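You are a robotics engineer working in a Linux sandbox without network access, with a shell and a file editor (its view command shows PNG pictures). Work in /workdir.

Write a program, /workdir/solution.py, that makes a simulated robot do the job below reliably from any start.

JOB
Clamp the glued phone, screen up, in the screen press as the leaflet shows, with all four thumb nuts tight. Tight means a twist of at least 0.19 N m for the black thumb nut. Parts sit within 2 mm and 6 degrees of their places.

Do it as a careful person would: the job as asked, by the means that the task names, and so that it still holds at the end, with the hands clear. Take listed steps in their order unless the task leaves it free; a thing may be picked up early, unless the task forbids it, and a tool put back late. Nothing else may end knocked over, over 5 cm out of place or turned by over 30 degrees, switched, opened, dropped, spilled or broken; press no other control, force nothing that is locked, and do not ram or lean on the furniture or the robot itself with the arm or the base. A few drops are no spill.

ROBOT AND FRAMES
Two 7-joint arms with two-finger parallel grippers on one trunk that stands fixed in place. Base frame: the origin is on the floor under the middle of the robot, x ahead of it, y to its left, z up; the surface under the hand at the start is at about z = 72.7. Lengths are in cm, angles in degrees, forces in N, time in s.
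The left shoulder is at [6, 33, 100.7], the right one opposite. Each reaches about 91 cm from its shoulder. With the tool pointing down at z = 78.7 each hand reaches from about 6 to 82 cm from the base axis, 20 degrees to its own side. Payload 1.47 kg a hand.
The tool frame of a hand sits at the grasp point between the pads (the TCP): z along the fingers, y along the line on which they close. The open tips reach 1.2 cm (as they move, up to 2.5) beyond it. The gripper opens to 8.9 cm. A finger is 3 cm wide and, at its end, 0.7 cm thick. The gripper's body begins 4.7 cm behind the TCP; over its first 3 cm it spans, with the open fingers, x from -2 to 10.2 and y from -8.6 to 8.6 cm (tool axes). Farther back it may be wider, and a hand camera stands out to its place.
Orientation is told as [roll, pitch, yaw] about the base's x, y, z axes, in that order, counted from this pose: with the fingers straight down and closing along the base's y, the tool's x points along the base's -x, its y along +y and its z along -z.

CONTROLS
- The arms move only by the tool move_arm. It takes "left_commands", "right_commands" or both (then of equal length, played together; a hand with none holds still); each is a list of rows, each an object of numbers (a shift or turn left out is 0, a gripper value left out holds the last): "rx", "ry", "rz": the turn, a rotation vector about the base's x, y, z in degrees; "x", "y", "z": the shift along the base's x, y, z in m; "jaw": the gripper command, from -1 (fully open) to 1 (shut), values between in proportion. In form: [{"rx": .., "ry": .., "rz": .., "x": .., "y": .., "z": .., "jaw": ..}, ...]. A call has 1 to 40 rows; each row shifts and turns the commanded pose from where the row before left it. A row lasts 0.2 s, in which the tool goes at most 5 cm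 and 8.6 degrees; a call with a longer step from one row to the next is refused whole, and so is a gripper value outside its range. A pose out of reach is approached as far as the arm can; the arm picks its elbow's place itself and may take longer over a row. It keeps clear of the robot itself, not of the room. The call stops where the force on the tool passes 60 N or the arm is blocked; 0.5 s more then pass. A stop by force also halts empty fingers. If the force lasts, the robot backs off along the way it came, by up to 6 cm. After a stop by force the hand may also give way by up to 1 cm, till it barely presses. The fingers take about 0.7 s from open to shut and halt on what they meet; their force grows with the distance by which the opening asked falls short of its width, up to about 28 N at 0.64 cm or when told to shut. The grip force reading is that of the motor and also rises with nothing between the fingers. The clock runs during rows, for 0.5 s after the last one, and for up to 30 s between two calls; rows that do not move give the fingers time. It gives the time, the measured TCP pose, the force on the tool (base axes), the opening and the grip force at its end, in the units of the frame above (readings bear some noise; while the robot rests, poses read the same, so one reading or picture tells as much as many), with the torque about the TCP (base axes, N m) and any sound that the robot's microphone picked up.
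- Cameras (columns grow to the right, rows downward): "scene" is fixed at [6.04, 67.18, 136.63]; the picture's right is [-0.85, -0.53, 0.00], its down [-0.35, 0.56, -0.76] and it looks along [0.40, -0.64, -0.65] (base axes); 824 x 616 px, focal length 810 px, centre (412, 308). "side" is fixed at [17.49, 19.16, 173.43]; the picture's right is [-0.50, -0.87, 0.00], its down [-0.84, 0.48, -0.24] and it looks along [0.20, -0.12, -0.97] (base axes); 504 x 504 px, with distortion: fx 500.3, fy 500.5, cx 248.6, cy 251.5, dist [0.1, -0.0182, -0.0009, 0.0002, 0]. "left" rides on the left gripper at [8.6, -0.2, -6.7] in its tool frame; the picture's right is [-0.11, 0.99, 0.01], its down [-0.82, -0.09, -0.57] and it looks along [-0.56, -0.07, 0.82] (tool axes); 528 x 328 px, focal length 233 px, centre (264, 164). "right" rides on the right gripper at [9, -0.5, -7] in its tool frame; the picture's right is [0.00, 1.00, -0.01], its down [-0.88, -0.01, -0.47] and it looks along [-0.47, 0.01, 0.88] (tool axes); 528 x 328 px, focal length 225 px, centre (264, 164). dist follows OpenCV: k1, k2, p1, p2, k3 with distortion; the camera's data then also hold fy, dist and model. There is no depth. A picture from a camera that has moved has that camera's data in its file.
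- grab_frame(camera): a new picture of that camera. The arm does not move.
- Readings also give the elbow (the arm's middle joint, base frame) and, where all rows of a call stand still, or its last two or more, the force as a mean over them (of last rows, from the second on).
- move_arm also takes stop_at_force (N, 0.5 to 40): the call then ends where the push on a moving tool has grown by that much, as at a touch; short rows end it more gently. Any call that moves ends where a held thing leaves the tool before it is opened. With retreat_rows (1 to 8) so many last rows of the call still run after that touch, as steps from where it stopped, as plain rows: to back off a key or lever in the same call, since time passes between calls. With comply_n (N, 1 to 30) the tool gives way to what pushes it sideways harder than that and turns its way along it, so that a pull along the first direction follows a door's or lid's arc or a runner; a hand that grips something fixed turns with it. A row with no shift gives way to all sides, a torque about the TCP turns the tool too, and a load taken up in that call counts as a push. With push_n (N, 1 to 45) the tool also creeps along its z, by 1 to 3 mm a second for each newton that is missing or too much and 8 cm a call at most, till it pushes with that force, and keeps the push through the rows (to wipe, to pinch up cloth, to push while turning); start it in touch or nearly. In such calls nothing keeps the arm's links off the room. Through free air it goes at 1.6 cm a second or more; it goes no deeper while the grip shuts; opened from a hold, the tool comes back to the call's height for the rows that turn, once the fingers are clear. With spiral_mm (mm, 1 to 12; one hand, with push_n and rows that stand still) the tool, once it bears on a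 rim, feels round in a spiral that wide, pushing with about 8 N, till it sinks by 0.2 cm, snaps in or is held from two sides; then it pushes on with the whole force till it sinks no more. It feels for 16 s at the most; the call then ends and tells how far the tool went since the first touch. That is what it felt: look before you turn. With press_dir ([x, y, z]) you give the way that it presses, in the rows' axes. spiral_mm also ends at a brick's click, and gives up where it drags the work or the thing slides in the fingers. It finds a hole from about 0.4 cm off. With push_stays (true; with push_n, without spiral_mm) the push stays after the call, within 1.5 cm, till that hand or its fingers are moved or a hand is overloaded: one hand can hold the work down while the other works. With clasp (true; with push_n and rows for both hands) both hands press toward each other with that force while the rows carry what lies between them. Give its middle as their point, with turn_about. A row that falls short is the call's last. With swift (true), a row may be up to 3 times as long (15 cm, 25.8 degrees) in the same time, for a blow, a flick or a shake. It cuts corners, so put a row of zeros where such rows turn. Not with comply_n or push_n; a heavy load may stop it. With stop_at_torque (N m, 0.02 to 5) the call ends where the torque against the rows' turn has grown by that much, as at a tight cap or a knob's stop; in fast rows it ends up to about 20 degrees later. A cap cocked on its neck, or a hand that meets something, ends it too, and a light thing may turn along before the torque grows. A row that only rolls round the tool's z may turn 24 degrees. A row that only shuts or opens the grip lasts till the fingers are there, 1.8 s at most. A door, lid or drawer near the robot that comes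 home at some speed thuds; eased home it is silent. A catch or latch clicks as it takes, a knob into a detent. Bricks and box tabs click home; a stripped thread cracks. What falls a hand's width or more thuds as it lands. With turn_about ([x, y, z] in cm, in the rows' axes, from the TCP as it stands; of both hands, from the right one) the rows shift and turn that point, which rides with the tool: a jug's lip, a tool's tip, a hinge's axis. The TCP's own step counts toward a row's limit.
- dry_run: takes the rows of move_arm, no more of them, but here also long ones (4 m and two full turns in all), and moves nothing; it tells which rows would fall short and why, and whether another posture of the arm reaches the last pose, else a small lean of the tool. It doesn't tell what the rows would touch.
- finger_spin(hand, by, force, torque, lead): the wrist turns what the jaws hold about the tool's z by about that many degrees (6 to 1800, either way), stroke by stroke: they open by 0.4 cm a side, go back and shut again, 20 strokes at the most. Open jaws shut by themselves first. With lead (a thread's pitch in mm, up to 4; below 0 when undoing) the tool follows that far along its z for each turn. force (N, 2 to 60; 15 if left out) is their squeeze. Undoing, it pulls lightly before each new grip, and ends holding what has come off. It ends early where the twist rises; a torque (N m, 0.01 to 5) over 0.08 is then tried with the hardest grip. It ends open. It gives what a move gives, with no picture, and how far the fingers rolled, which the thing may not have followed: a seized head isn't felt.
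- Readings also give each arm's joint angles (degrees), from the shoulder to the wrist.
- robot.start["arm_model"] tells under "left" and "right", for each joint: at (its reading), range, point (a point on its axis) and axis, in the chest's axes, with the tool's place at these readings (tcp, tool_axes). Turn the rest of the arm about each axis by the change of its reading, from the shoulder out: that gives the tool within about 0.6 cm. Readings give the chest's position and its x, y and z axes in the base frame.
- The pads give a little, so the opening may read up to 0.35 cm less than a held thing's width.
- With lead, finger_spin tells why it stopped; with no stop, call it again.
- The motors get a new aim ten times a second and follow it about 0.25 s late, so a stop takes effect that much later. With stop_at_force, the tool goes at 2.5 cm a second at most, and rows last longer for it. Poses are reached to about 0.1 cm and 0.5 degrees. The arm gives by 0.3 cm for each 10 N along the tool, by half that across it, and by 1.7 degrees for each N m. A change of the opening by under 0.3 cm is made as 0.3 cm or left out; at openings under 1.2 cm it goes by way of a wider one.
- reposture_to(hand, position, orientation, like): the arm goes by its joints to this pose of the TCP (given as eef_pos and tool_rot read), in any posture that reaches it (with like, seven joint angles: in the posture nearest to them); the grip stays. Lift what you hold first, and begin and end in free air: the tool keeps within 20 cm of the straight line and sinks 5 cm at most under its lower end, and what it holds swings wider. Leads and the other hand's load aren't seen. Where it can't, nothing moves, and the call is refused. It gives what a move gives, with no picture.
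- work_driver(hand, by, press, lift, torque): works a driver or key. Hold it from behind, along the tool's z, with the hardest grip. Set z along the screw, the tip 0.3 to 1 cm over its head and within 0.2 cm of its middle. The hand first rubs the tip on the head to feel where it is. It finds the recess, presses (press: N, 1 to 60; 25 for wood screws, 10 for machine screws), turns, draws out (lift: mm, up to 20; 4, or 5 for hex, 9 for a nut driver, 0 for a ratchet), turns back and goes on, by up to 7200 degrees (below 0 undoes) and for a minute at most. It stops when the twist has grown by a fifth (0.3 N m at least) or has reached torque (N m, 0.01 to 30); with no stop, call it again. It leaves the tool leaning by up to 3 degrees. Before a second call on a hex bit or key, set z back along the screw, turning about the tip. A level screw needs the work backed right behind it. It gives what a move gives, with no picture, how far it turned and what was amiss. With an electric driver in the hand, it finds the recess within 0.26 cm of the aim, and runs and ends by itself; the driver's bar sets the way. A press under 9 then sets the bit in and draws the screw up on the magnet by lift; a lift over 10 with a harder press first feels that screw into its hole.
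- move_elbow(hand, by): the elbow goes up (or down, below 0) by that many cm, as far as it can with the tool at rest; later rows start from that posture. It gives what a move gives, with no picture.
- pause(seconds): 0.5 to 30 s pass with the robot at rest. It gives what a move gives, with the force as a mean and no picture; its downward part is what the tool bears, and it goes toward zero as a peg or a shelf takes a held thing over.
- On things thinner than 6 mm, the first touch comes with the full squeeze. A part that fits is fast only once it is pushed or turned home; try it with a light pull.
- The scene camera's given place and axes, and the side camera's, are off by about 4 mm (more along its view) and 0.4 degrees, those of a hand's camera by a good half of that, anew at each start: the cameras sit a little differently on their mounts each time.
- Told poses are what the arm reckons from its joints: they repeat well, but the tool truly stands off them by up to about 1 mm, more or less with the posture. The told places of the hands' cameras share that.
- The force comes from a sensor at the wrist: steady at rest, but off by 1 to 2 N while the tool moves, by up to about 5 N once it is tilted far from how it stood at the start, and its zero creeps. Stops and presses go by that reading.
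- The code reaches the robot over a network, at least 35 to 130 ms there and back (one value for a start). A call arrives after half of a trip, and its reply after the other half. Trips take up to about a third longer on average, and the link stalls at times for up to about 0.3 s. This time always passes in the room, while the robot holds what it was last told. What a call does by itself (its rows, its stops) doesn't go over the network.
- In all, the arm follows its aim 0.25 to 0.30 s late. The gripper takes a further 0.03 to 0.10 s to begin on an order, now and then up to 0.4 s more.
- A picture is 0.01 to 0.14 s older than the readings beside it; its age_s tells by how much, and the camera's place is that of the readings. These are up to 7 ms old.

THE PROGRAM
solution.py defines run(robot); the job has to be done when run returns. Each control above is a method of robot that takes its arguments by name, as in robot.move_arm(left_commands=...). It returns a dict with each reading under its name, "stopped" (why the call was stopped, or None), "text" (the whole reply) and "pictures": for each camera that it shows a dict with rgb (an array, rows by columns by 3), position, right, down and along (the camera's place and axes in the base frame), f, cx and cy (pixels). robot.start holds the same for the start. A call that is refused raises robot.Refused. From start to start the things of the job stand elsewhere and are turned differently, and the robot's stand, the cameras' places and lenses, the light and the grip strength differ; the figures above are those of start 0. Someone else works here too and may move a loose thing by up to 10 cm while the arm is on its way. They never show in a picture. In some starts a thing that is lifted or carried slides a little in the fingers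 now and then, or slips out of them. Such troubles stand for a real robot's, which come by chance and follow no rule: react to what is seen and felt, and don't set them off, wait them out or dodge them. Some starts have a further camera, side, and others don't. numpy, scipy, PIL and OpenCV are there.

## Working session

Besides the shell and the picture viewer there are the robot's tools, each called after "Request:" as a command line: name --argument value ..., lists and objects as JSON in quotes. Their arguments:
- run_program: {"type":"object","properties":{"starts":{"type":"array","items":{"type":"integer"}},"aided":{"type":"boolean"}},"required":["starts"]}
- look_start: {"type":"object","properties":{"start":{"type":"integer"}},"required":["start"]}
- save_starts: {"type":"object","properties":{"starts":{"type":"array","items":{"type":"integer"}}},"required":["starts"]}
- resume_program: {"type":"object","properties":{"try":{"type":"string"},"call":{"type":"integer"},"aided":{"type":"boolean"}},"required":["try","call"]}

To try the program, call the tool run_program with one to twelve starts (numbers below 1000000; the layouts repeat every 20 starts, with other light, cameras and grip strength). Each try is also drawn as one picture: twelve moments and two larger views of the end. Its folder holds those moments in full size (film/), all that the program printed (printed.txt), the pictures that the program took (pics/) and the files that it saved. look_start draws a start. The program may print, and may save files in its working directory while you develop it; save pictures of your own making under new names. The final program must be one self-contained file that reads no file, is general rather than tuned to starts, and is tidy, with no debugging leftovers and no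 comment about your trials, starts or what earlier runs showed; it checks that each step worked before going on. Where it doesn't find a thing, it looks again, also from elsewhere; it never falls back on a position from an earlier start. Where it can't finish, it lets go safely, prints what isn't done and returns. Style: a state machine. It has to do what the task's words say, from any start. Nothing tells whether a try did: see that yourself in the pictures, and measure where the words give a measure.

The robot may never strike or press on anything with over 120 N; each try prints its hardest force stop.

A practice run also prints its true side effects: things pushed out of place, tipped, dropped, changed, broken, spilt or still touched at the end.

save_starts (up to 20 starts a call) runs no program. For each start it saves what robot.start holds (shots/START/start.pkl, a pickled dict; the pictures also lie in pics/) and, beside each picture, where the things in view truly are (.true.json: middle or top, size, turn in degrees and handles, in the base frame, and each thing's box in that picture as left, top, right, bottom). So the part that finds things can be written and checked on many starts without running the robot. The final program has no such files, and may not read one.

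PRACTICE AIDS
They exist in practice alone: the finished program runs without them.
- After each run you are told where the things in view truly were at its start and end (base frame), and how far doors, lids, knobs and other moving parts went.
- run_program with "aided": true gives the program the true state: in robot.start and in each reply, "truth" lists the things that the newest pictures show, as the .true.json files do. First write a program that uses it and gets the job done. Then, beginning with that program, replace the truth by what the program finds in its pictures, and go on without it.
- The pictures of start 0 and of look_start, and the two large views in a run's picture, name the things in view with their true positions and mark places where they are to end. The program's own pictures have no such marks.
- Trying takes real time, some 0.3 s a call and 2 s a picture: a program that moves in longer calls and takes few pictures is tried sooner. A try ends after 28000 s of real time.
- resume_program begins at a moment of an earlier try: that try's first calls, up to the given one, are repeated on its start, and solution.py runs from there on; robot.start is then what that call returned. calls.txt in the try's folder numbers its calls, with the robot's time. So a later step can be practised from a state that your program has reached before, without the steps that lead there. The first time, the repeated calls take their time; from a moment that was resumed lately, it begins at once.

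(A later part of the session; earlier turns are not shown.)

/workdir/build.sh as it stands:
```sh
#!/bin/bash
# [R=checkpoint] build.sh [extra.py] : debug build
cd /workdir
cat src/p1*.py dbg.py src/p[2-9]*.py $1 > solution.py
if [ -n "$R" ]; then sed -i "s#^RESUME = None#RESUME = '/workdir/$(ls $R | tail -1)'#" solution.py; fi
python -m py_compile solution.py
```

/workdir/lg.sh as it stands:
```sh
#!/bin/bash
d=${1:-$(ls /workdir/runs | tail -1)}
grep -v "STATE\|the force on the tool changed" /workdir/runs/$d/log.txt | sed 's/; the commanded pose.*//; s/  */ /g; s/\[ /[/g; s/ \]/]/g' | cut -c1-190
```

```bash
cd /workdir && ./lg.sh 045_start153 | grep -v "stock [^m]" | cut -c1-170; ./build.sh && tail -5 solution.py && grep -n "^RESUME" solution.py
```

```text
[278] again [0.13 0.06 0.] -0.048 0.896 0
[278] stock mould [51.1 -7.6 75.78] t0 q0.82
[281] MOVE mould right 0.166 relays 0 [51.1 -7.6 75.78] yaw/lean [172. 0. 172. 0.] seat 0
[283] seen [-0.14 -0.07 0.] 0.0 [0.93 0.87] [0. -0. 0.] 0.865
[285] seen [0. -0.01 0.] 0.0 [0.89 0.87] [-0.02 0. 0.] 0.748
[287] down [-0.03 -0.05 -0.03] False
[288] grip 0.006 14.6 [0.1 0.7 1.7]
[291] held [0.01 -0.03 -0.03] [-0.07 -0.18 -0.06] 0.866 [0.05 -0.03 -0.07] [-0.07 -0.19 -0.04] 0.873
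[291] press [0.05 -0.02 0.] [0.01 -0.18 -0.05] 0.922 308
[294] held [0.03 0.05 -0.01] [-0.22 0.06 0.04] 0.828 [0.07 0.06 -0.05] [-0.23 0.05 0.03] 0.834
[294] press [-0.01 -0.06 0.] [0.03 -0.28 0.06] 0.904 661
[298] entry [0.04 0.06 0.8] [-0.46 0.18 -0.04] depth 1.713 [-0.1 0.6 -0.4] 590.0
[299] sunk [0.01 0.12 -0.02] [-0.27 0.15 -0.04] depth 1.713 [0.3 1.1 3.9] 592.8
[304] press [-0.01 0.05 0.] [0.06 -0.06 -0.06] 0.954 894
[304] check mould [0.01 0.09 0.] [0.21 0.41 0.11] 0.906 598.8

def run(robot):
    robot = Counted(robot)  #DBG
    if RESUME: return resume(robot)  #DBG
    Job(robot).run()
127:RESUME = None
```

Request:
run_program --starts '[161,163,164,165,167,168,169,170,173,174,176,179]'

```text
start 161: the program ran to its end; ended at 1896 s after 913 calls; force stops 0; side effects: none; picture: runs/046_start161/film.png
truly, at the start (base frame, cm): brass dowel middle [52.6, -2.2, 75.9], turned 177.0 degrees; brass dowel middle [81.5, -1.7, 75.9], turned 37.0 degrees; blue mould middle [71.9, 8.3, 75.8], turned 93.0 degrees; glued phone middle [71.6, 17.1, 75.8], turned 82.0 degrees; foam pad middle [73.0, 25.0, 75.7], turned -95.0 degrees; clear pressure plate middle [71.8, -22.7, 76.9], turned -20.0 degrees; red stop sleeve middle [52.3, 17.2, 74.7], turned 146.0 degrees; white washer middle [60.7, -15.5, 75.6], turned 75.0 degrees; red stop sleeve middle [53.3, 21.1, 74.7], turned 20.0 degrees; white washer middle [60.1, -21.7, 75.6], turned -103.0 degrees; red stop sleeve middle [62.9, 16.2, 75.5], turned 178.0 degrees; white washer middle [59.6, -27.8, 75.6], turned -82.0 degrees; red stop sleeve middle [56.5, 29.2, 75.5], turned 133.0 degrees; white washer middle [59.2, -34.0, 75.6], turned 71.0 degrees; black thumb nut middle [56.3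, -41.0, 74.5], turned 91.0 degrees; black thumb nut middle [52.0, -13.6, 75.3], turned -36.0 degrees
truly, at the end (base frame, cm): brass dowel middle [62.1, -5.1, 76.4], turned 147.0 degrees; brass dowel middle [76.3, -6.4, 76.4], turned 52.0 degrees; blue mould middle [69.2, -5.7, 76.4], turned 85.0 degrees; glued phone middle [69.2, -5.7, 76.9], turned -95.0 degrees; foam pad middle [69.2, -5.8, 77.5], turned -95.0 degrees; clear pressure plate middle [69.2, -5.7, 79.4], turned -95.0 degrees; red stop sleeve middle [74.5, -11.0, 76.9], turned -123.0 degrees; white washer middle [63.1, -10.0, 78.9], turned 83.0 degrees; red stop sleeve middle [75.3, -1.6, 76.9], turned 34.0 degrees; white washer middle [63.9, -0.5, 78.9], turned -102.0 degrees; red stop sleeve middle [63.1, -9.9, 76.9], turned -155.0 degrees; white washer middle [74.5, -11.0, 78.9], turned -111.0 degrees; red stop sleeve middle [63.9, -0.5, 76.9], turned 42.0 degrees; white washer middle [75.4, -1.5, 78.9], turned 41.0 degrees; black thumb nut middle [75.3, -1.5, 79.8], turned -52.0 degrees; black thumb nut middle [74.4, -11.0, 79.8], turned -70.0 degrees
choose: no dowel is within reach
The phone is clamped.

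start 163: the program ran to its end; ended at 2150 s after 1042 calls; force stops 0; side effects: none; picture: runs/046_start163/film.png
truly, at the start (base frame, cm): brass dowel middle [41.9, 0.3, 75.9], turned 132.0 degrees; brass dowel middle [42.9, 16.2, 75.9], turned 28.0 degrees; blue mould middle [57.4, 8.2, 75.8], turned 96.0 degrees; glued phone middle [58.0, 16.1, 75.8], turned 96.0 degrees; foam pad middle [54.0, 24.4, 75.7], turned -76.0 degrees; clear pressure plate middle [67.0, -21.0, 76.9], turned -93.0 degrees; red stop sleeve middle [49.9, -29.9, 75.6], turned -1.0 degrees; white washer middle [55.4, -18.1, 75.6], turned -83.0 degrees; red stop sleeve middle [66.4, 17.4, 75.6], turned 158.0 degrees; white washer middle [56.9, -24.0, 75.6], turned -57.0 degrees; red stop sleeve middle [39.0, 18.1, 75.6], turned -67.0 degrees; white washer middle [58.3, -29.9, 75.6], turned 110.0 degrees; red stop sleeve middle [38.3, 22.5, 75.6], turned 99.0 degrees; white washer middle [60.0, -35.9, 75.6], turned -80.0 degrees; black thumb nut middle [50.4, -16.9, 75.3], turned 122.0 degrees; black thumb nut middle [44.0, -5.1, 75.3], turned -93.0 degrees
truly, at the end (base frame, cm): brass dowel middle [53.5, -8.1, 76.4], turned 151.0 degrees; brass dowel middle [67.2, -4.2, 76.4], turned 64.0 degrees; blue mould middle [60.3, -6.1, 76.4], turned 106.0 degrees; glued phone middle [60.3, -6.0, 76.9], turned -74.0 degrees; foam pad middle [60.3, -6.2, 77.6], turned -74.0 degrees; clear pressure plate middle [60.3, -6.1, 79.4], turned -74.0 degrees; red stop sleeve middle [53.5, -3.2, 76.9], turned 106.0 degrees; white washer middle [53.6, -3.2, 78.9], turned -6.0 degrees; red stop sleeve middle [56.2, -12.3, 76.9], turned 129.0 degrees; white washer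 middle [64.6, 0.0, 78.9], turned -70.0 degrees; red stop sleeve middle [64.6, 0.0, 76.9], turned -99.0 degrees; white washer middle [67.2, -9.1, 78.9], turned 143.0 degrees; red stop sleeve middle [67.2, -9.2, 76.9], turned -21.0 degrees; white washer middle [56.2, -12.3, 78.9], turned -7.0 degrees; black thumb nut middle [56.9, -15.0, 76.0], turned -17.0 degrees; black thumb nut middle [68.5, -21.2, 76.8], turned 149.0 degrees
insert: stopped in row 8 (left hand): the held thing left the tool; the commanded pose is now the measured o
insert: stopped in row 6 (left hand): the held thing left the tool; the commanded pose is now the measured o
check: the nut is not seen in its place
check: the nut is not seen in its place
tighten: the nut is not on its stud
pick: something is in the way of the fingers at the nut
insert: the nut did not go down
insert: the nut did not go down
insert: the nut did not go down
insert: the nut did not go down
Not done: 2 x nut to fit.

start 164: the program ran to its end; ended at 1909 s after 902 calls; force stops 0; side effects: none; picture: runs/046_start164/film.png
truly, at the start (base frame, cm): brass dowel middle [49.6, 29.7, 74.4], turned -69.0 degrees; brass dowel middle [67.5, -29.1, 74.4], turned -76.0 degrees; blue mould middle [64.9, 12.8, 74.2], turned -87.0 degrees; glued phone middle [67.1, 21.8, 74.2], turned 110.0 degrees; foam pad middle [63.6, 31.3, 74.1], turned -83.0 degrees; clear pressure plate middle [72.5, -16.4, 75.3], turned 16.0 degrees; red stop sleeve middle [77.2, 12.2, 74.0], turned -143.0 degrees; white washer middle [60.1, -10.9, 74.0], turned 76.0 degrees; red stop sleeve middle [50.3, 1.0, 74.0], turned -168.0 degrees; white washer middle [60.8, -17.1, 74.0], turned -86.0 degrees; red stop sleeve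 middle [47.5, 5.0, 73.2], turned -125.0 degrees; white washer middle [61.6, -23.1, 74.0], turned -80.0 degrees; red stop sleeve middle [47.7, 12.9, 74.0], turned -60.0 degrees; white washer middle [62.4, -29.2, 74.0], turned 88.0 degrees; black thumb nut middle [51.1, -4.0, 73.8], turned 83.0 degrees; black thumb nut middle [54.4, -33.4, 73.8], turned 86.0 degrees
truly, at the end (base frame, cm): brass dowel middle [59.3, -0.3, 74.9], turned -117.0 degrees; brass dowel middle [73.5, 1.3, 74.9], turned -35.0 degrees; blue mould middle [66.5, 0.5, 74.8], turned -83.0 degrees; glued phone middle [66.5, 0.6, 75.3], turned -83.0 degrees; foam pad middle [66.5, 0.5, 76.0], turned -84.0 degrees; clear pressure plate middle [66.5, 0.5, 77.8], turned 96.0 degrees; red stop sleeve middle [71.6, 5.9, 75.4], turned 156.0 degrees; white washer middle [60.1, 4.6, 77.3], turned 79.0 degrees; red stop sleeve middle [72.7, -3.5, 75.4], turned -170.0 degrees; white washer middle [61.3, -4.8, 77.3], turned -112.0 degrees; red stop sleeve middle [60.2, 4.7, 75.4], turned -65.0 degrees; white washer middle [72.7, -3.5, 77.3], turned -112.0 degrees; red stop sleeve middle [61.3, -4.9, 75.4], turned -120.0 degrees; white washer middle [71.6, 5.8, 77.3], turned 57.0 degrees; black thumb nut middle [71.6, 5.9, 78.3], turned -20.0 degrees; black thumb nut middle [61.2, -4.8, 78.3], turned 2.0 degrees
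pick: the sleeve is not where it was seen
The phone is clamped.

start 165: the program ran to its end; ended at 1619 s after 819 calls; force stops 0; side effects: none; picture: runs/046_start165/film.png
truly, at the start (base frame, cm): brass dowel middle [73.6, -16.8, 72.5], turned 77.0 degrees; brass dowel middle [49.9, -7.8, 74.2], turned 165.0 degrees; blue mould middle [65.2, -4.9, 74.1], turned 73.0 degrees; glued phone middle [65.5, 4.0, 74.1], turned 88.0 degrees; foam pad middle [67.8, 12.1, 74.0], turned -103.0 degrees; clear pressure plate middle [60.5, -41.0, 74.8], turned 143.0 degrees; red stop sleeve middle [54.6, 4.0, 73.8], turned 102.0 degrees; white washer middle [50.5, -24.5, 73.9], turned -106.0 degrees; red stop sleeve middle [47.5, 12.3, 73.1], turned -72.0 degrees; white washer middle [49.2, -30.2, 73.9], turned 74.0 degrees; red stop sleeve middle [41.2, -14.8, 73.1], turned -43.0 degrees; white washer middle [47.8, -35.9, 73.9], turned -83.0 degrees; red stop sleeve middle [50.2, 20.8, 73.1], turned 96.0 degrees; white washer middle [46.5, -41.6, 73.9], turned 69.0 degrees; black thumb nut middle [60.7, -27.7, 73.6], turned 8.0 degrees; black thumb nut middle [37.2, -47.9, 72.9], turned 73.0 degrees
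truly, at the end (base frame, cm): brass dowel middle [66.9, -17.8, 74.7], turned -148.0 degrees; brass dowel middle [53.7, -14.4, 74.7], turned 149.0 degrees; blue mould middle [60.2, -16.1, 74.6], turned 75.0 degrees; glued phone middle [60.2, -16.2, 75.1], turned -105.0 degrees; foam pad middle [60.3, -16.1, 75.8], turned -105.0 degrees; clear pressure plate middle [60.3, -16.1, 77.5], turned 76.0 degrees; red stop sleeve middle [66.7, -13.1, 75.2], turned 54.0 degrees; white washer middle [56.1, -10.3, 77.0], turned -108.0 degrees; red stop sleeve middle [53.9, -19.2, 75.2], turned -37.0 degrees; white washer middle [66.6, -13.1, 77.0], turned 129.0 degrees; red stop sleeve middle [56.1, -10.4, 75.2], turned 7.0 degrees; white washer middle [64.4, -21.9, 77.0], turned -145.0 degrees; red stop sleeve middle [64.5, -21.9, 75.2], turned 141.0 degrees; white washer middle [53.8, -19.1, 77.0], turned 23.0 degrees; black thumb nut middle [64.4, -21.9, 77.9], turned -134.0 degrees; black thumb nut middle [53.8, -19.1, 77.9], turned 22.0 degrees
The phone is clamped.

start 167: the program ran to its end; ended at 1499 s after 770 calls; force stops 0; side effects: none; picture: runs/046_start167/film.png
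truly, at the start (base frame, cm): brass dowel middle [30.2, 26.4, 75.8], turned 120.0 degrees; brass dowel middle [30.7, -6.7, 75.8], turned -25.0 degrees; blue mould middle [44.7, 15.0, 75.7], turned 97.0 degrees; glued phone middle [42.0, 25.1, 75.7], turned -88.0 degrees; foam pad middle [42.5, 33.9, 75.6], turned -88.0 degrees; clear pressure plate middle [45.1, -27.4, 76.0], turned 159.0 degrees; red stop sleeve middle [31.3, 39.4, 74.7], turned -95.0 degrees; white washer middle [35.4, -7.2, 75.5], turned -77.0 degrees; red stop sleeve middle [53.3, 22.3, 75.5], turned -63.0 degrees; white washer middle [35.7, -13.2, 75.5], turned -105.0 degrees; red stop sleeve middle [23.9, 21.1, 74.7], turned -134.0 degrees; white washer middle [35.9, -19.2, 75.5], turned -100.0 degrees; red stop sleeve middle [28.7, 28.6, 75.5], turned -137.0 degrees; white washer middle [36.2, -25.2, 75.5], turned 106.0 degrees; black thumb nut middle [49.0, -6.0, 75.2], turned 15.0 degrees; black thumb nut middle [41.4, -6.6, 75.2], turned 82.0 degrees
truly, at the end (base frame, cm): brass dowel middle [49.8, 3.9, 76.3], turned 135.0 degrees; brass dowel middle [35.9, 3.3, 76.3], turned 44.0 degrees; blue mould middle [42.9, 3.6, 76.3], turned 93.0 degrees; glued phone middle [42.9, 3.6, 76.8], turned -88.0 degrees; foam pad middle [42.9, 3.6, 77.4], turned -88.0 degrees; clear pressure plate middle [43.0, 3.5, 79.2], turned 93.0 degrees; red stop sleeve middle [37.0, 7.9, 76.8], turned 158.0 degrees; white washer middle [31.0, -0.9, 75.2], turned -162.0 degrees; red stop sleeve middle [37.5, -1.3, 76.8], turned -138.0 degrees; white washer middle [36.9, 7.9, 78.7], turned -141.0 degrees; red stop sleeve middle [48.7, -0.9, 76.8], turned 164.0 degrees; white washer middle [48.7, -0.8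, 78.7], turned -116.0 degrees; red stop sleeve middle [48.3, 8.5, 76.8], turned 88.0 degrees; white washer middle [48.2, 8.5, 78.7], turned -151.0 degrees; black thumb nut middle [37.5, -1.4, 79.6], turned -27.0 degrees; black thumb nut middle [48.7, -0.8, 79.6], turned -2.0 degrees
The phone is clamped.

start 168: the program ran to its end; ended at 1644 s after 868 calls; force stops 0; side effects: none; picture: runs/046_start168/film.png
truly, at the start (base frame, cm): brass dowel middle [37.1, 14.5, 75.7], turned 151.0 degrees; brass dowel middle [33.6, -51.2, 74.1], turned -179.0 degrees; blue mould middle [52.3, -6.2, 75.6], turned 69.0 degrees; glued phone middle [54.0, 1.8, 75.6], turned 74.0 degrees; foam pad middle [53.8, 10.8, 75.5], turned -95.0 degrees; clear pressure plate middle [53.6, -41.5, 76.4], turned 143.0 degrees; red stop sleeve middle [35.3, 18.6, 74.6], turned 69.0 degrees; white washer middle [41.9, -27.8, 75.4], turned 83.0 degrees; red stop sleeve middle [57.4, 17.1, 74.6], turned -140.0 degrees; white washer middle [41.4, -33.6, 75.4], turned 88.0 degrees; red stop sleeve middle [43.4, 7.3, 75.4], turned 73.0 degrees; white washer middle [40.9, -39.4, 75.4], turned -92.0 degrees; red stop sleeve middle [33.7, 5.9, 74.6], turned 123.0 degrees; white washer middle [40.4, -45.2, 75.4], turned 67.0 degrees; black thumb nut middle [36.4, -31.8, 75.3], turned 130.0 degrees; black thumb nut middle [29.1, -46.8, 74.4], turned 112.0 degrees
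truly, at the end (base frame, cm): brass dowel middle [43.5, -17.8, 76.2], turned 125.0 degrees; brass dowel middle [57.0, -18.9, 76.2], turned 50.0 degrees; blue mould middle [50.2, -18.4, 76.1], turned 85.0 degrees; glued phone middle [50.3, -18.5, 76.6], turned -95.0 degrees; foam pad middle [50.3, -18.3, 77.3], turned -95.0 degrees; clear pressure plate middle [50.4, -18.3, 79.0], turned 85.0 degrees; red stop sleeve middle [44.5, -22.4, 76.7], turned 108.0 degrees; white washer middle [55.4, -23.4, 78.5], turned 54.0 degrees; red stop sleeve middle [55.4, -23.3, 76.7], turned -140.0 degrees; white washer middle [44.5, -22.3, 78.5], turned 59.0 degrees; red stop sleeve middle [56.2, -14.3, 76.7], turned 177.0 degrees; white washer middle [45.3, -13.4, 78.5], turned -132.0 degrees; red stop sleeve middle [45.3, -13.4, 76.7], turned 152.0 degrees; white washer middle [56.2, -14.3, 78.5], turned 168.0 degrees; black thumb nut middle [45.3, -13.4, 79.4], turned 171.0 degrees; black thumb nut middle [56.1, -14.3, 79.4], turned -140.0 degrees
The phone is clamped.

start 169: the program ran to its end; ended at 1679 s after 851 calls; force stops 0; side effects: none; picture: runs/046_start169/film.png
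truly, at the start (base frame, cm): brass dowel middle [38.3, -15.1, 74.2], turned -18.0 degrees; brass dowel middle [31.9, 6.7, 73.4], turned -29.0 degrees; blue mould middle [51.2, 10.2, 74.0], turned 102.0 degrees; glued phone middle [51.4, 18.6, 74.0], turned 104.0 degrees; foam pad middle [48.3, 25.9, 73.9], turned -80.0 degrees; clear pressure plate middle [57.8, -17.9, 75.1], turned 25.0 degrees; red stop sleeve middle [61.8, 22.3, 72.9], turned 102.0 degrees; white washer middle [46.8, -14.0, 73.8], turned -65.0 degrees; red stop sleeve middle [62.3, 14.1, 73.1], turned 29.0 degrees; white washer middle [47.8, -19.7, 73.8], turned 97.0 degrees; red stop sleeve middle [41.7, 14.1, 73.8], turned 100.0 degrees; white washer middle [48.9, -25.4, 73.8], turned -65.0 degrees; red stop sleeve middle [32.8, 1.4, 73.1], turned -117.0 degrees; white washer middle [49.9, -31.0, 73.8], turned 108.0 degrees; black thumb nut middle [42.6, -29.1, 73.6], turned -70.0 degrees; black thumb nut middle [56.0, -32.8, 73.6], turned -98.0 degrees
truly, at the end (base frame, cm): brass dowel middle [59.0, -1.6, 74.6], turned -32.0 degrees; blue mould middle [52.5, -2.7, 74.6], turned 100.0 degrees; glued phone middle [52.5, -2.8, 75.1], turned -80.0 degrees; foam pad middle [52.4, -2.8, 75.7], turned -80.0 degrees; clear pressure plate middle [52.4, -2.8, 77.4], turned 100.0 degrees; red stop sleeve middle [47.8, -8.1, 75.1], turned 50.0 degrees; white washer middle [58.5, -6.2, 76.9], turned -89.0 degrees; red stop sleeve middle [58.4, -6.2, 75.1], turned -104.0 degrees; white washer middle [47.9, -8.1, 76.9], turned 67.0 degrees; red stop sleeve middle [57.0, 2.6, 75.1], turned 55.0 degrees; white washer middle [46.3, 0.8, 76.9], turned -117.0 degrees; red stop sleeve middle [46.4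, 0.7, 75.1], turned -70.0 degrees; white washer middle [57.0, 2.5, 76.9], turned -147.0 degrees; black thumb nut middle [57.0, 2.6, 77.8], turned 47.0 degrees; black thumb nut middle [46.3, 0.7, 77.8], turned -56.0 degrees; black thumb nut middle [58.5, -6.2, 77.8], turned 164.0 degrees
pick: the sleeve is not where it was seen
The phone is clamped.

start 170: the program ran to its end; ended at 1552 s after 817 calls; force stops 0; side effects: none; picture: runs/046_start170/film.png
truly, at the start (base frame, cm): brass dowel middle [44.4, -16.5, 73.7], turned -32.0 degrees; brass dowel middle [51.0, -46.6, 73.7], turned 5.0 degrees; blue mould middle [64.1, 2.3, 74.3], turned 95.0 degrees; glued phone middle [65.3, 10.6, 74.3], turned 85.0 degrees; foam pad middle [61.9, 20.1, 74.2], turned -87.0 degrees; clear pressure plate middle [66.1, -41.7, 74.6], turned 145.0 degrees; red stop sleeve middle [76.1, 11.9, 73.2], turned 82.0 degrees; white washer middle [55.7, -20.4, 74.2], turned -89.0 degrees; red stop sleeve middle [46.3, 19.7, 74.1], turned -141.0 degrees; white washer middle [55.9, -26.3, 74.2], turned -104.0 degrees; red stop sleeve middle [43.9, -4.3, 73.4], turned 60.0 degrees; white washer middle [56.3, -32.3, 74.2], turned 94.0 degrees; red stop sleeve middle [43.8, 11.4, 73.4], turned -103.0 degrees; white washer middle [56.7, -38.2, 74.2], turned -71.0 degrees; black thumb nut middle [60.9, -24.6, 73.9], turned 126.0 degrees; black thumb nut middle [44.6, -22.1, 73.1], turned 158.0 degrees
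truly, at the end (base frame, cm): brass dowel middle [55.9, -10.1, 75.0], turned 15.0 degrees; brass dowel middle [69.6, -9.4, 75.0], turned 79.0 degrees; blue mould middle [62.8, -9.7, 74.9], turned 93.0 degrees; glued phone middle [62.8, -9.7, 75.4], turned -87.0 degrees; foam pad middle [62.7, -9.7, 76.1], turned -87.0 degrees; clear pressure plate middle [62.8, -9.7, 77.8], turned 93.0 degrees; red stop sleeve middle [68.6, -13.9, 75.5], turned 70.0 degrees; white washer middle [57.0, -5.4, 77.3], turned -147.0 degrees; red stop sleeve middle [68.1, -4.8, 75.5], turned 83.0 degrees; white washer middle [68.6, -14.0, 77.3], turned -162.0 degrees; red stop sleeve middle [57.0, -5.5, 75.5], turned 115.0 degrees; white washer middle [57.5, -14.6, 77.3], turned 26.0 degrees; red stop sleeve middle [57.5, -14.7, 75.5], turned -66.0 degrees; black thumb nut middle [68.0, -4.8, 78.2], turned 147.0 degrees; black thumb nut middle [68.5, -14.0, 78.2], turned -179.0 degrees; black thumb nut middle [57.5, -14.6, 78.2], turned 126.0 degrees
The phone is clamped.

start 173: the program ran to its end; ended at 1726 s after 869 calls; force stops 0; side effects: none; picture: runs/046_start173/film.png
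truly, at the start (base frame, cm): brass dowel middle [38.6, -8.7, 75.6], turned -147.0 degrees; brass dowel middle [34.6, -41.7, 74.8], turned 166.0 degrees; blue mould middle [52.7, 3.6, 75.4], turned 77.0 degrees; glued phone middle [53.6, 12.9, 75.4], turned -113.0 degrees; foam pad middle [56.0, 22.5, 75.3], turned -98.0 degrees; clear pressure plate middle [49.4, -35.0, 76.1], turned 110.0 degrees; red stop sleeve middle [65.9, -7.3, 74.3], turned 73.0 degrees; white washer middle [41.5, -17.0, 75.2], turned -117.0 degrees; red stop sleeve middle [43.5, 23.4, 75.2], turned 73.0 degrees; white washer middle [40.7, -23.0, 75.2], turned 60.0 degrees; red stop sleeve middle [39.4, 16.2, 75.2], turned -155.0 degrees; white washer middle [39.9, -29.2, 75.2], turned 83.0 degrees; red stop sleeve middle [34.6, 9.4, 74.4], turned 126.0 degrees; white washer middle [38.9, -35.2, 75.2], turned -107.0 degrees; black thumb nut middle [51.2, -17.6, 75.0], turned 115.0 degrees; black thumb nut middle [29.8, -35.1, 75.0], turned -99.0 degrees
truly, at the end (base frame, cm): brass dowel middle [43.7, -6.6, 76.1], turned -104.0 degrees; brass dowel middle [57.6, -8.9, 76.1], turned -116.0 degrees; blue mould middle [50.7, -7.8, 76.0], turned 81.0 degrees; glued phone middle [50.6, -7.7, 76.5], turned -99.0 degrees; foam pad middle [50.6, -7.8, 77.2], turned -100.0 degrees; clear pressure plate middle [50.7, -7.7, 79.0], turned 80.0 degrees; red stop sleeve middle [55.5, -13.3, 76.6], turned 179.0 degrees; white washer middle [45.8, -2.1, 78.5], turned -89.0 degrees; red stop sleeve middle [44.2, -11.4, 76.6], turned -77.0 degrees; white washer middle [57.0, -4.0, 78.5], turned 88.0 degrees; red stop sleeve middle [45.8, -2.1, 76.6], turned -119.0 degrees; red stop sleeve middle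 [57.0, -4.0, 76.6], turned 62.0 degrees; white washer middle [44.2, -11.4, 78.5], turned -123.0 degrees; black thumb nut middle [45.8, -2.2, 79.4], turned 160.0 degrees; black thumb nut middle [44.2, -11.5, 79.4], turned 5.0 degrees; black thumb nut middle [57.0, -4.0, 79.4], turned 46.0 degrees
insert: stopped in row 4 (left hand): the held thing left the tool; the commanded pose is now the measured o
pick: the sleeve is not where it was seen
The phone is clamped.

start 174: the program ran to its end; ended at 1764 s after 898 calls; force stops 0; side effects: none; picture: runs/046_start174/film.png
truly, at the start (base frame, cm): brass dowel middle [53.9, 25.7, 75.5], turned -17.0 degrees; brass dowel middle [52.0, 12.7, 75.5], turned -84.0 degrees; blue mould middle [68.0, 12.1, 75.4], turned 76.0 degrees; glued phone middle [72.0, 20.4, 75.4], turned -96.0 degrees; foam pad middle [71.9, 28.6, 75.3], turned -104.0 degrees; clear pressure plate middle [62.9, -19.7, 76.4], turned 55.0 degrees; red stop sleeve middle [47.3, 10.6, 74.4], turned -38.0 degrees; white washer middle [54.4, -7.6, 75.2], turned -108.0 degrees; red stop sleeve middle [60.8, 20.8, 75.2], turned 167.0 degrees; white washer middle [53.1, -13.3, 75.2], turned -89.0 degrees; red stop sleeve middle [56.9, 14.0, 75.2], turned 71.0 degrees; white washer middle [51.7, -18.9, 75.2], turned 57.0 degrees; red stop sleeve middle [57.7, 27.7, 75.2], turned -66.0 degrees; white washer middle [50.4, -24.6, 75.2], turned -108.0 degrees; black thumb nut middle [49.2, -10.5, 75.0], turned 46.0 degrees; black thumb nut middle [47.4, 4.6, 74.3], turned 132.0 degrees
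truly, at the end (base frame, cm): brass dowel middle [70.7, -1.1, 76.1], turned -3.0 degrees; brass dowel middle [57.6, 2.4, 76.1], turned -85.0 degrees; blue mould middle [64.2, 0.6, 76.0], turned 75.0 degrees; glued phone middle [64.2, 0.6, 76.4], turned -104.0 degrees; foam pad middle [64.2, 0.7, 77.1], turned -105.0 degrees; clear pressure plate middle [64.2, 0.6, 78.8], turned 75.0 degrees; red stop sleeve middle [57.8, -2.4, 76.5], turned -115.0 degrees; white washer middle [57.8, -2.4, 78.3], turned -112.0 degrees; red stop sleeve middle [60.0, 6.3, 76.5], turned 77.0 degrees; white washer middle [70.5, 3.6, 78.3], turned -31.0 degrees; red stop sleeve middle [68.3, -5.2, 76.5], turned 115.0 degrees; white washer middle [60.1, 6.3, 78.3], turned 24.0 degrees; red stop sleeve middle [70.6, 3.5, 76.5], turned 173.0 degrees; white washer middle [68.3, -5.1, 78.3], turned -155.0 degrees; black thumb nut middle [60.0, 6.3, 79.2], turned -151.0 degrees; black thumb nut middle [70.5, 3.5, 79.2], turned -177.0 degrees
The phone is clamped.

start 176: the program ran to its end; ended at 1482 s after 761 calls; force stops 0; side effects: none; picture: runs/046_start176/film.png
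truly, at the start (base frame, cm): brass dowel middle [31.8, 21.9, 74.3], turned 141.0 degrees; brass dowel middle [32.7, 17.7, 74.3], turned 60.0 degrees; blue mould middle [47.2, 14.3, 74.2], turned -94.0 degrees; glued phone middle [47.8, 23.2, 74.2], turned 88.0 degrees; foam pad middle [49.1, 31.2, 74.1], turned -92.0 degrees; clear pressure plate middle [49.1, -20.4, 75.0], turned -100.0 degrees; red stop sleeve middle [43.7, 38.2, 73.2], turned 138.0 degrees; white washer middle [39.3, -8.3, 74.0], turned -80.0 degrees; red stop sleeve middle [35.6, 33.0, 74.0], turned -151.0 degrees; white washer middle [39.2, -14.2, 74.0], turned 74.0 degrees; red stop sleeve middle [36.7, 21.0, 74.0], turned 50.0 degrees; white washer middle [39.1, -20.1, 74.0], turned 76.0 degrees; red stop sleeve middle [37.9, 31.2, 74.0], turned 166.0 degrees; white washer middle [38.9, -26.0, 74.0], turned -82.0 degrees; black thumb nut middle [29.8, -0.6, 73.1], turned 158.0 degrees; black thumb nut middle [34.0, -10.4, 73.8], turned -153.0 degrees
truly, at the end (base frame, cm): brass dowel middle [54.0, 1.5, 74.8], turned -144.0 degrees; brass dowel middle [40.4, 1.9, 74.8], turned 43.0 degrees; blue mould middle [47.3, 1.7, 74.8], turned -92.0 degrees; glued phone middle [47.3, 1.7, 75.2], turned -91.0 degrees; foam pad middle [47.1, 1.7, 75.9], turned -92.0 degrees; clear pressure plate middle [47.3, 1.6, 77.6], turned -91.0 degrees; red stop sleeve middle [41.6, -2.7, 75.3], turned 32.0 degrees; white washer middle [41.6, -2.8, 77.2], turned -66.0 degrees; red stop sleeve middle [41.8, 6.3, 75.3], turned 118.0 degrees; white washer middle [52.6, -3.0, 77.2], turned 53.0 degrees; red stop sleeve middle [52.8, 6.1, 75.3], turned 25.0 degrees; white washer middle [52.8, 6.1, 77.2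], turned 63.0 degrees; red stop sleeve middle [52.6, -3.0, 75.3], turned 107.0 degrees; white washer middle [41.8, 6.4, 77.2], turned -98.0 degrees; black thumb nut middle [41.8, 6.4, 78.1], turned 166.0 degrees; black thumb nut middle [41.6, -2.7, 78.1], turned -61.0 degrees
The phone is clamped.

start 179: the program ran to its end; ended at 1807 s after 938 calls; force stops 0; side effects: none; picture: runs/046_start179/film.png
truly, at the start (base frame, cm): brass dowel middle [57.9, -16.2, 74.1], turned -137.0 degrees; brass dowel middle [52.7, -29.3, 73.3], turned -30.0 degrees; blue mould middle [69.3, 2.6, 73.9], turned -69.0 degrees; glued phone middle [66.3, 9.7, 73.9], turned 105.0 degrees; foam pad middle [65.7, 18.6, 73.8], turned -82.0 degrees; clear pressure plate middle [73.6, -36.6, 74.6], turned -165.0 degrees; red stop sleeve middle [53.4, -7.7, 73.7], turned 91.0 degrees; white washer middle [62.7, -22.1, 73.7], turned -88.0 degrees; red stop sleeve middle [47.7, 8.4, 73.0], turned -154.0 degrees; white washer middle [63.5, -27.9, 73.7], turned 103.0 degrees; red stop sleeve middle [51.5, 1.2, 73.7], turned 14.0 degrees; white washer middle [64.4, -33.7, 73.7], turned 85.0 degrees; red stop sleeve middle [53.5, 19.0, 73.7], turned 156.0 degrees; white washer middle [65.3, -39.6, 73.7], turned -98.0 degrees; black thumb nut middle [50.3, -13.0, 72.8], turned 179.0 degrees; black thumb nut middle [56.1, -11.6, 73.5], turned -70.0 degrees
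truly, at the end (base frame, cm): brass dowel middle [75.7, -10.0, 74.6], turned -127.0 degrees; brass dowel middle [62.2, -11.9, 74.6], turned -20.0 degrees; blue mould middle [68.9, -10.9, 74.5], turned -82.0 degrees; glued phone middle [68.9, -10.9, 75.0], turned -82.0 degrees; foam pad middle [69.0, -10.9, 75.6], turned -82.0 degrees; clear pressure plate middle [69.0, -10.9, 77.4], turned -82.0 degrees; red stop sleeve middle [64.1, -16.1, 75.0], turned 165.0 degrees; white washer middle [64.2, -16.2, 76.9], turned -116.0 degrees; red stop sleeve middle [75.1, -14.6, 75.0], turned -74.0 degrees; white washer middle [62.9, -7.1, 76.9], turned 86.0 degrees; red stop sleeve middle [62.9, -7.1, 75.0], turned 75.0 degrees; white washer middle [75.1, -14.7, 76.9], turned 54.0 degrees; red stop sleeve middle [73.8, -5.7, 75.0], turned -178.0 degrees; white washer middle [73.9, -5.6, 76.9], turned -133.0 degrees; black thumb nut middle [62.9, -7.1, 77.8], turned 63.0 degrees; black thumb nut middle [75.0, -14.7, 77.8], turned 72.0 degrees
The phone is clamped.
```

```bash
cd /workdir; ./lg.sh 046_start167 | awk '/MOVE washer/{f=1} f' | grep -v "stock\|stroke\|tuck\|stop:" | cut -c1-150 | awk '/MOVE nut/{n=1} !n || /MOVE|check|wring|sunk/' | grep -v "press \|seen\|down " | head -70
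```

```text
[375] MOVE washer right 1.988 relays 0 [35.55 -7.31 75.46] yaw/lean [272. 0. 227. 0.] seat 1
[382] grip -0.011 22.1 [-0.4 -0.1 0.2]
[385] held [-0.01 0. 0.03] [0.02 0.29 0.] 0.949 [-0.11 0.01 0.13] [-0.02 0.73 -0.] 0.945
[388] held [-0.02 -0. 0.02] [0.01 0.19 -0.] 0.934 [-0.1 0. 0.11] [-0.05 0.78 -0.] 0.928
[392] entry [0. 0.05 1.11] [0.16 -0.42 0.1] depth 1.98 [-0.5 -0.2 0.3] 738.0
[393] sunk [0.01 0.11 0.] [0.3 -0.41 0.1] depth 1.98 [-0.4 -0.3 4.3] 741.0
[397] check washer [-0.13 -0.12 0.] [-0.35 0.19 -0.] 0.779 745.8
[398] MOVE washer right 2.15 relays 0 [36.04 -19.36 75.46] yaw/lean [272. 0. 228. 0.] seat 2
[405] grip -0.011 21.9 [-0.4 -0.1 0.]
[408] held [-0.04 0.02 -0.] [-0.05 0.08 -0.] 0.909 [-0.23 0.03 0.19] [-0.1 -1.33 -0.05] 0.928
[411] held [-0.03 -0. -0.01] [-0. 0.03 0.] 0.915 [-0.2 0.01 0.16] [-0.03 -1.98 -0.02] 0.924
[418] entry [-0.06 0.01 1.12] [0.21 0.08 -0.] depth 1.98 [-0.3 -0.3 0.3] 781.8
[419] sunk [0.03 0.04 -0.01] [0.14 0.01 -0.] depth 1.98 [-1.8 -1.3 5.6] 784.8
[423] check washer [-0.06 -0.14 0.] [-0.05 -0.05 0.] 0.771 789.7
[424] MOVE washer right 2.503 relays 0 [35.83 -13.31 75.46] yaw/lean [272. 0. 242. 0.] seat 3
[431] grip -0.051 19.7 [-0.4 -0.2 0.5]
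[434] held [-0.04 0. -0.] [-0.03 0.13 -0.] 0.927 [-0.13 0.01 0.09] [-0.1 0.55 -0.] 0.936
[437] held [0. 0.01 0.02] [0.09 0.05 0.] 0.921 [-0.08 0.02 0.11] [0.14 -0.28 -0.] 0.921
[446] entry [-0.05 0.02 1.1] [0. -0. 0.] depth 1.98 [-0.5 0. 0.3] 826.2
[447] sunk [0.01 0.05 -0.09] [0.09 -0.05 0.] depth 1.98 [-0.5 -0.4 5.] 829.2
[451] check washer [-0.11 -0.06 0.] [-0.22 -0.02 -0.] 0.68 834.0
[452] MOVE washer right 2.624 relays 0 [36.32 -25.39 75.46] yaw/lean [122. 0. 228. 0.] seat 0
[459] grip -0.051 22.0 [-0.4 0. 0.2]
[462] held [-0.03 -0.01 -0.01] [-0. -0.16 -0.] 0.891 [-0.22 -0.01 0.18] [-0.01 -2.49 0.] 0.929
[465] held [0.02 0. 0.04] [-0.02 -0.06 0.] 0.96 [-0.17 0.01 0.24] [-0.04 -1.94 -0.01] 0.962
[467] entry [0.09 -0.05 1.68] [0.21 0.08 0.] depth 1.98 [2.1 1.2 1.1] 864.0
[468] sunk [0.07 0.02 0.05] [-0.15 0.13 0.] depth 1.98 [0. -0.6 4.7] 867.7
[472] check washer [0.07 0.05 0.] [0.08 -0.15 0.] 0.785 872.5
[473] MOVE nut right 0.122 relays 0 [49.16 -6.04 75.21] yaw/lean [257. 0. 228. 0.] seat 1
[491] sunk [-0. 0.02 0.93] [0.16 -0.28 -0.] depth 1.618 [-0.7 -0.2 0.2] 904.6
[495] check nut [-0.01 0.02 -0.07] [0.14 -0.55 -0.] 0.99 909.0
[537] wring -31.4 [0.12 0.14 0.17 0.17 0.16 0.26 0.21 0.17 0.12 0.48] [2.4 -3. 0.1]
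[541] check nut [-0.01 0. 0.03] [0.07 0.46 -0.] 0.982 1015.8
[542] MOVE nut right 0.186 relays 0 [41.56 -6.79 75.21] yaw/lean [272. 0. 213. 0.] seat 2
[564] sunk [0. -0.01 0.74] [0.25 0.16 -0.] depth 1.618 [-1.5 0.2 0.2] 1053.9
[568] check nut [0.02 0.01 -0.07] [-0.03 -0.25 -0.] 0.995 1058.3
[613] wring -36.9 [0.06 0.11 0.21 0.22 0.18 0.2 0.2 0.13 0.06 0.23 0.22 0.3] [1.2 -2.3 0.3]
[617] check nut [-0.01 0.01 0.04] [0.38 0.52 -0.] 0.976 1168.7
[618] MOVE nut right 0.751 relays 0 [30.77 -30.56 75.21] yaw/lean [182. 0. 228. 0.] seat 3
[633] sunk [-0.02 -0.03 0.75] [-0.07 -0.07 -0.] depth 1.618 [-0.1 0.5 0.7] 1200.2
[637] check nut [0.01 0.02 -0.07] [0.5 -0.3 0.] 0.941 1204.6
[672] wring -11.8 [0.11 0.15 0.33] [-0.1 0.2 0.3]
[676] check nut [-0. -0.01 0.04] [-0.05 0.48 0.] 0.987 1303.2
[677] MOVE nut right 1.118 relays 0 [54.73 -12.15 75.21] yaw/lean [167. 10. 228. 10.] seat 0
[696] sunk [0.05 0.24 0.75] [0.16 -0.27 -0.02] depth 1.618 [0. 0.6 0.6] 1342.7
[700] check nut [-0.03 0.12 -0.28] [-0.64 -0.01 0.] 0.889 1347.1
[738] wring -17.201 [0.2 0.19 0.08 0.13 0.29] [0.5 2.4 0.3]
[742] check nut [-0.01 0.01 0.04] [-0.03 0.47 -0.] 0.984 1448.2
[749] wring -12.9 [0.16 0.02 0.35] [0.6 1.7 0.4]
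[757] wring -6.299 [0.21 0.3] [2.4 2.4 0.3]
[764] wring -4.4 [0.48] [-0.2 0. 0.3]
```

```bash
cd /workdir && ./lg.sh 046_start163 | awk '/MOVE nut/{f=1} f' | grep -v "stroke\|tuck\|stop:\|press \|wring" | cut -c1-165 | tail -n +20 | head -90
```

```text
[612] no entry [0.07 -0.06 1.62] [0.11 -0.4 -0.1] depth 1.646 [1. 0.5 2.3] 1180.0
[614] spiral [-0.45 -0.58 0.96] [0.05 -0.09 0.2] depth 1.646 [-0.1 0. -0.2] 1189.2
[614] sunk [-0.45 -0.58 0.96] [0.05 -0.09 0.2] depth 1.646 [-0.1 0. -0.2] 1189.2
[618] check nut [0. -0.03 1.02] [1.47 0.02 0.] 0.416 1193.5
[620] check nut [-0. 0. -0.22] [0.13 -0.09 0.] 0.489 1195.2
[622] check nut [-0.07 -0. -0.18] [0.17 0.32 -0.] 0.571 1197.0
[622] SETBACK the nut is not seen in its place 
[645] again [0.04 -0.05 0.] 0.12 0.773 0
[645] stock nut [73.89 -31.3 75.22] t0 q1.00 [50.56 -16.96 75.22] t0 q1.00 [55.12 -16.73 75.34] t9 q0.60
[648] MOVE nut right 0.177 relays 0 [73.89 -31.3 75.22] yaw/lean [179. 0. 209. 0.] seat 1
[650] seen [-0.09 -0.02 0.] 0.0 [1. 0.7] [-0. 0. 0.] 0.997
[652] seen [0.01 -0. 0.] 0.0 [1. 0.72] [0.01 -0. 0.] 0.994
[654] down [-0.05 -0.04 -0.04] False
[655] grip 0.098 23.4 [-0.1 0. 0.2]
[658] held [-0.01 0.02 -0.] [-0.03 0.25 0.] 0.975 [0.02 0.02 -0.02] [-0.03 1.05 0.01] 0.978
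[661] held [-0.02 0.02 -0.01] [-0.01 0.24 0.] 0.986 [-0.01 0.02 -0.] [0. 0.91 0.] 0.987
[664] no entry [0.02 0.08 1.66] [-0.17 -0.32 -0.] depth 1.646 [0.7 0.8 2.8] 1276.2
[666] spiral [-0.36 -0.55 0.92] [-0.48 -0.38 -0.3] depth 1.646 [-0.5 -0.1 0.3] 1283.3
[666] sunk [-0.36 -0.55 0.92] [-0.48 -0.38 -0.3] depth 1.646 [-0.5 -0.1 0.3] 1283.3
[670] check nut [0.01 -0.03 0.74] [0.96 0.19 0.] 0.449 1287.6
[672] check nut [0.04 -0.01 -0.2] [-0.57 -0.03 -0.] 0.547 1289.5
[674] check nut [-0.06 -0.01 -0.16] [0.21 0.54 0.] 0.524 1291.2
[674] SETBACK the nut is not seen in its place 
[696] again [-0.16 -0.03 0.] 0.074 0.734 0
[696] stock nut [49.78 -17.8 75.22] t0 q0.78 [49.99 -14.89 75.5] t26 q0.58 [55.06 -16.81 75.32] t8 q0.52
[699] MOVE nut right 1.403 relays 0 [49.78 -17.8 75.22] yaw/lean [269. 0. 209. 0.] seat 1
[701] seen [-0.09 0.09 0.] 0.0 [0.91 0.67] [0. 0. 0.] 0.789
[703] seen [-0.02 0.02 0.] 0.0 [0.89 0.68] [-0.01 0.01 0.] 0.756
[705] down [0.01 -0.05 -0.03] False
[706] grip 0.018 27.2 [0.1 0.2 0.]
[709] held [0.01 0.02 0.01] [-0.07 0.21 0.] 0.986 [0.02 0.02 0.02] [-0.12 0.81 0.01] 0.983
[712] held [0.03 0.02 0.04] [-0.09 0.23 0.] 0.993 [0.01 0.02 0.08] [-0.11 0.76 0.01] 0.991
[714] no entry [0.07 0.06 1.64] [-0.17 -0.1 -0.] depth 1.646 [-1.2 -0.5 4.2] 1365.7
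[716] spiral [-0.1 -0.58 0.97] [0.28 -0.3 -0.1] depth 1.646 [0. 0.1 0.4] 1372.1
[716] sunk [-0.1 -0.58 0.97] [0.28 -0.3 -0.1] depth 1.646 [0. 0.1 0.4] 1372.1
[720] check nut [0.01 -0.03 0.32] [0.1 0.02 0.] 0.54 1376.4
[722] check nut [0.03 -0. -0.17] [-0.53 -0.27 0.] 0.529 1378.2
[724] check nut [-0.04 -0.04 -0.2] [0.18 -0.11 0.] 0.62 1380.0
[728] SETBACK the nut is not on its stud 
[751] again [0.05 -0.05 0.] 0.12 0.764 0
[751] stock nut [50.62 -15.02 75.22] t0 q0.99 [56.87 -14.53 75.92] t91 q0.67 [55.1 -16.72 75.32] t8 q0.53
[754] MOVE nut right 1.006 relays 0 [50.62 -15.02 75.22] yaw/lean [194. 0. 209. 0.] seat 1
[756] seen [-0.05 0.01 0.] 0.0 [1. 0.67] [-0. -0. 0.] 0.946
[758] seen [-0.01 -0.01 0.] 0.0 [1. 0.69] [-0.01 -0.01 0.] 0.99
[760] down [0.04 -0.02 -0.03] False
[761] grip 0.098 22.9 [0. 0.1 0.1]
[764] held [-0.02 0.01 -0.02] [-0.04 0.24 -0.] 0.994 [0.01 0.01 -0.04] [-0.07 1.14 0.] 0.996
[767] held [0.02 0.02 0.01] [-0.05 0.26 -0.] 0.993 [0.07 0.02 -0.03] [-0.06 1.34 0.] 0.995
[770] no entry [0.01 -0. 1.63] [0.42 -0.34 0.] depth 1.646 [-0.5 -0.2 2.5] 1472.2
[772] spiral [0.03 0.4 0.62] [-1.09 -0.72 -0.3] depth 1.646 [0.6 -0.2 1.8] 1483.7
[772] sunk [0.03 0.4 0.62] [-1.09 -0.72 -0.3] depth 1.646 [0.6 -0.2 1.8] 1483.7
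[776] check nut [-0.12 0.21 -0.33] [-0.56 -0. 0.02] 0.671 1488.0
[827] check nut [0.01 0.01 -0.] [0.19 0.32 0.] 0.984 1620.1
[828] MOVE nut right 4.6 relays 0 [55.1 -16.72 75.32] yaw/lean [269. 12. 211. 20.] seat 0
[830] seen [-0.2 0.13 0.03] 10.458 [0.71 0.69] [-0. -0. 0.01] 0.494
[832] seen [-0.05 -0.03 0.07] 17.415 [0.67 0.7] [-0.03 -0.02 -0.28] 0.696
[834] down [0.23 -0.01 1.83] False
[834] SETBACK something is in the way of the fingers at the nut 
[857] again [0.28 -0. 0.] 0.038 0.749 0
[857] stock nut [57.14 -14.98 75.92] t91 q0.56 [55.1 -16.7 75.33] t8 q0.52
[857] stock nut [55.1 -16.76 75.68] t47 q0.81 [57.14 -14.98 75.92] t91 q0.56
[860] MOVE nut right 24.329 relays 1 [55.1 -16.76 75.68] yaw/lean [95. -13. 239. 30.] seat None
[863] seen [-0.19 -0.12 0.01] 47.864 [0.88 0.61] [0. -0.01 0.] 0.68
[865] seen [0. -0.02 0.] 48.056 [0.86 0.62] [-0.02 0.15 -0.06] 0.54
[867] down [0.05 0.01 -0.08] False
[868] grip -0.062 24.4 [0. -0.1 0.1]
[872] held [0.02 0.04 0.06] [-0.07 -0.14 -0.01] 0.989 [-0.07 0.04 0.15] [-0.14 -0.33 -0.01] 0.989
[875] held [-0. 0.03 0.02] [-0.06 -0.1 -0.01] 0.99 [-0.06 0.03 0.07] [-0.11 -0.16 0.02] 0.991
[877] put down [0.01 0.03 0.12]
[880] MOVE nut right 6.199 relays 0 [68.36 -21.21 76.7] yaw/lean [59. -28. 136. 62.] seat 0
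[883] seen [0.02 -0.3 0.] 89.843 [0.99 0.84] [-0. -0. 0.] 0.98
[885] seen [0. 0. 0.] 89.564 [0.99 0.84] [0.01 0.01 0.] 0.979
[888] down [0.04 -0.04 -0.1] True
[890] grip -0.112 22.0 [0.2 -0.2 -0.2]
[893] held [-0.04 0.01 -0.03] [-0.02 -0.03 -0.05] 0.99 [-0.08 0.02 0.] [-0.03 0.1 -0.12] 0.989
[896] held [-0.04 -0.01 -0.02] [-0.01 0. -0.02] 0.989 [-0.08 -0.01 0.01] [-0.02 0.19 -0.06] 0.989
[902] entry [-0. 0.02 1.16] [-0.06 0.01 -0.2] depth 1.646 [-1.5 -0.7 4.8] 1787.6
[903] sunk [-0. 0.02 1.16] [-0.06 0.01 -0.2] depth 1.646 [-1.3 -0.6 4.6] 1790.0
[904] ledge [-0.02 0.01 1.15] [0.19 -0.53 -0.24] depth 1.646 [1.1 0.2 0.5] 1794.5
[905] SETBACK the nut did not go down 
[909] put down [0.06 -0.04 0.]
[931] again [-0.22 0.19 0.] -0.285 0.709 0
[931] stock nut [68.65 -21.47 76.71] t91 q0.86
[931] stock nut [68.65 -21.47 76.71] t91 q0.87
[934] MOVE nut right 6.185 relays 0 [68.65 -21.47 76.71] yaw/lean [59. -29. 136. 62.] seat 0
[937] seen [-0.24 -0.1 -0.01] 89.709 [0.99 0.87] [-0. -0. 0.] 0.98
[939] seen [0.01 -0.01 0.] 89.551 [0.99 0.84] [0.01 -0. 0.] 0.979
[942] down [0.03 0.1 -0.09] True
[944] grip -0.112 21.8 [0.2 -0.3 -0.3]
[947] held [-0.12 -0.04 -0.09] [0.01 -0.29 0.03] 0.959 [-0.31 -0.04 -0.01] [0. -3.7 0.07] 0.992
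```

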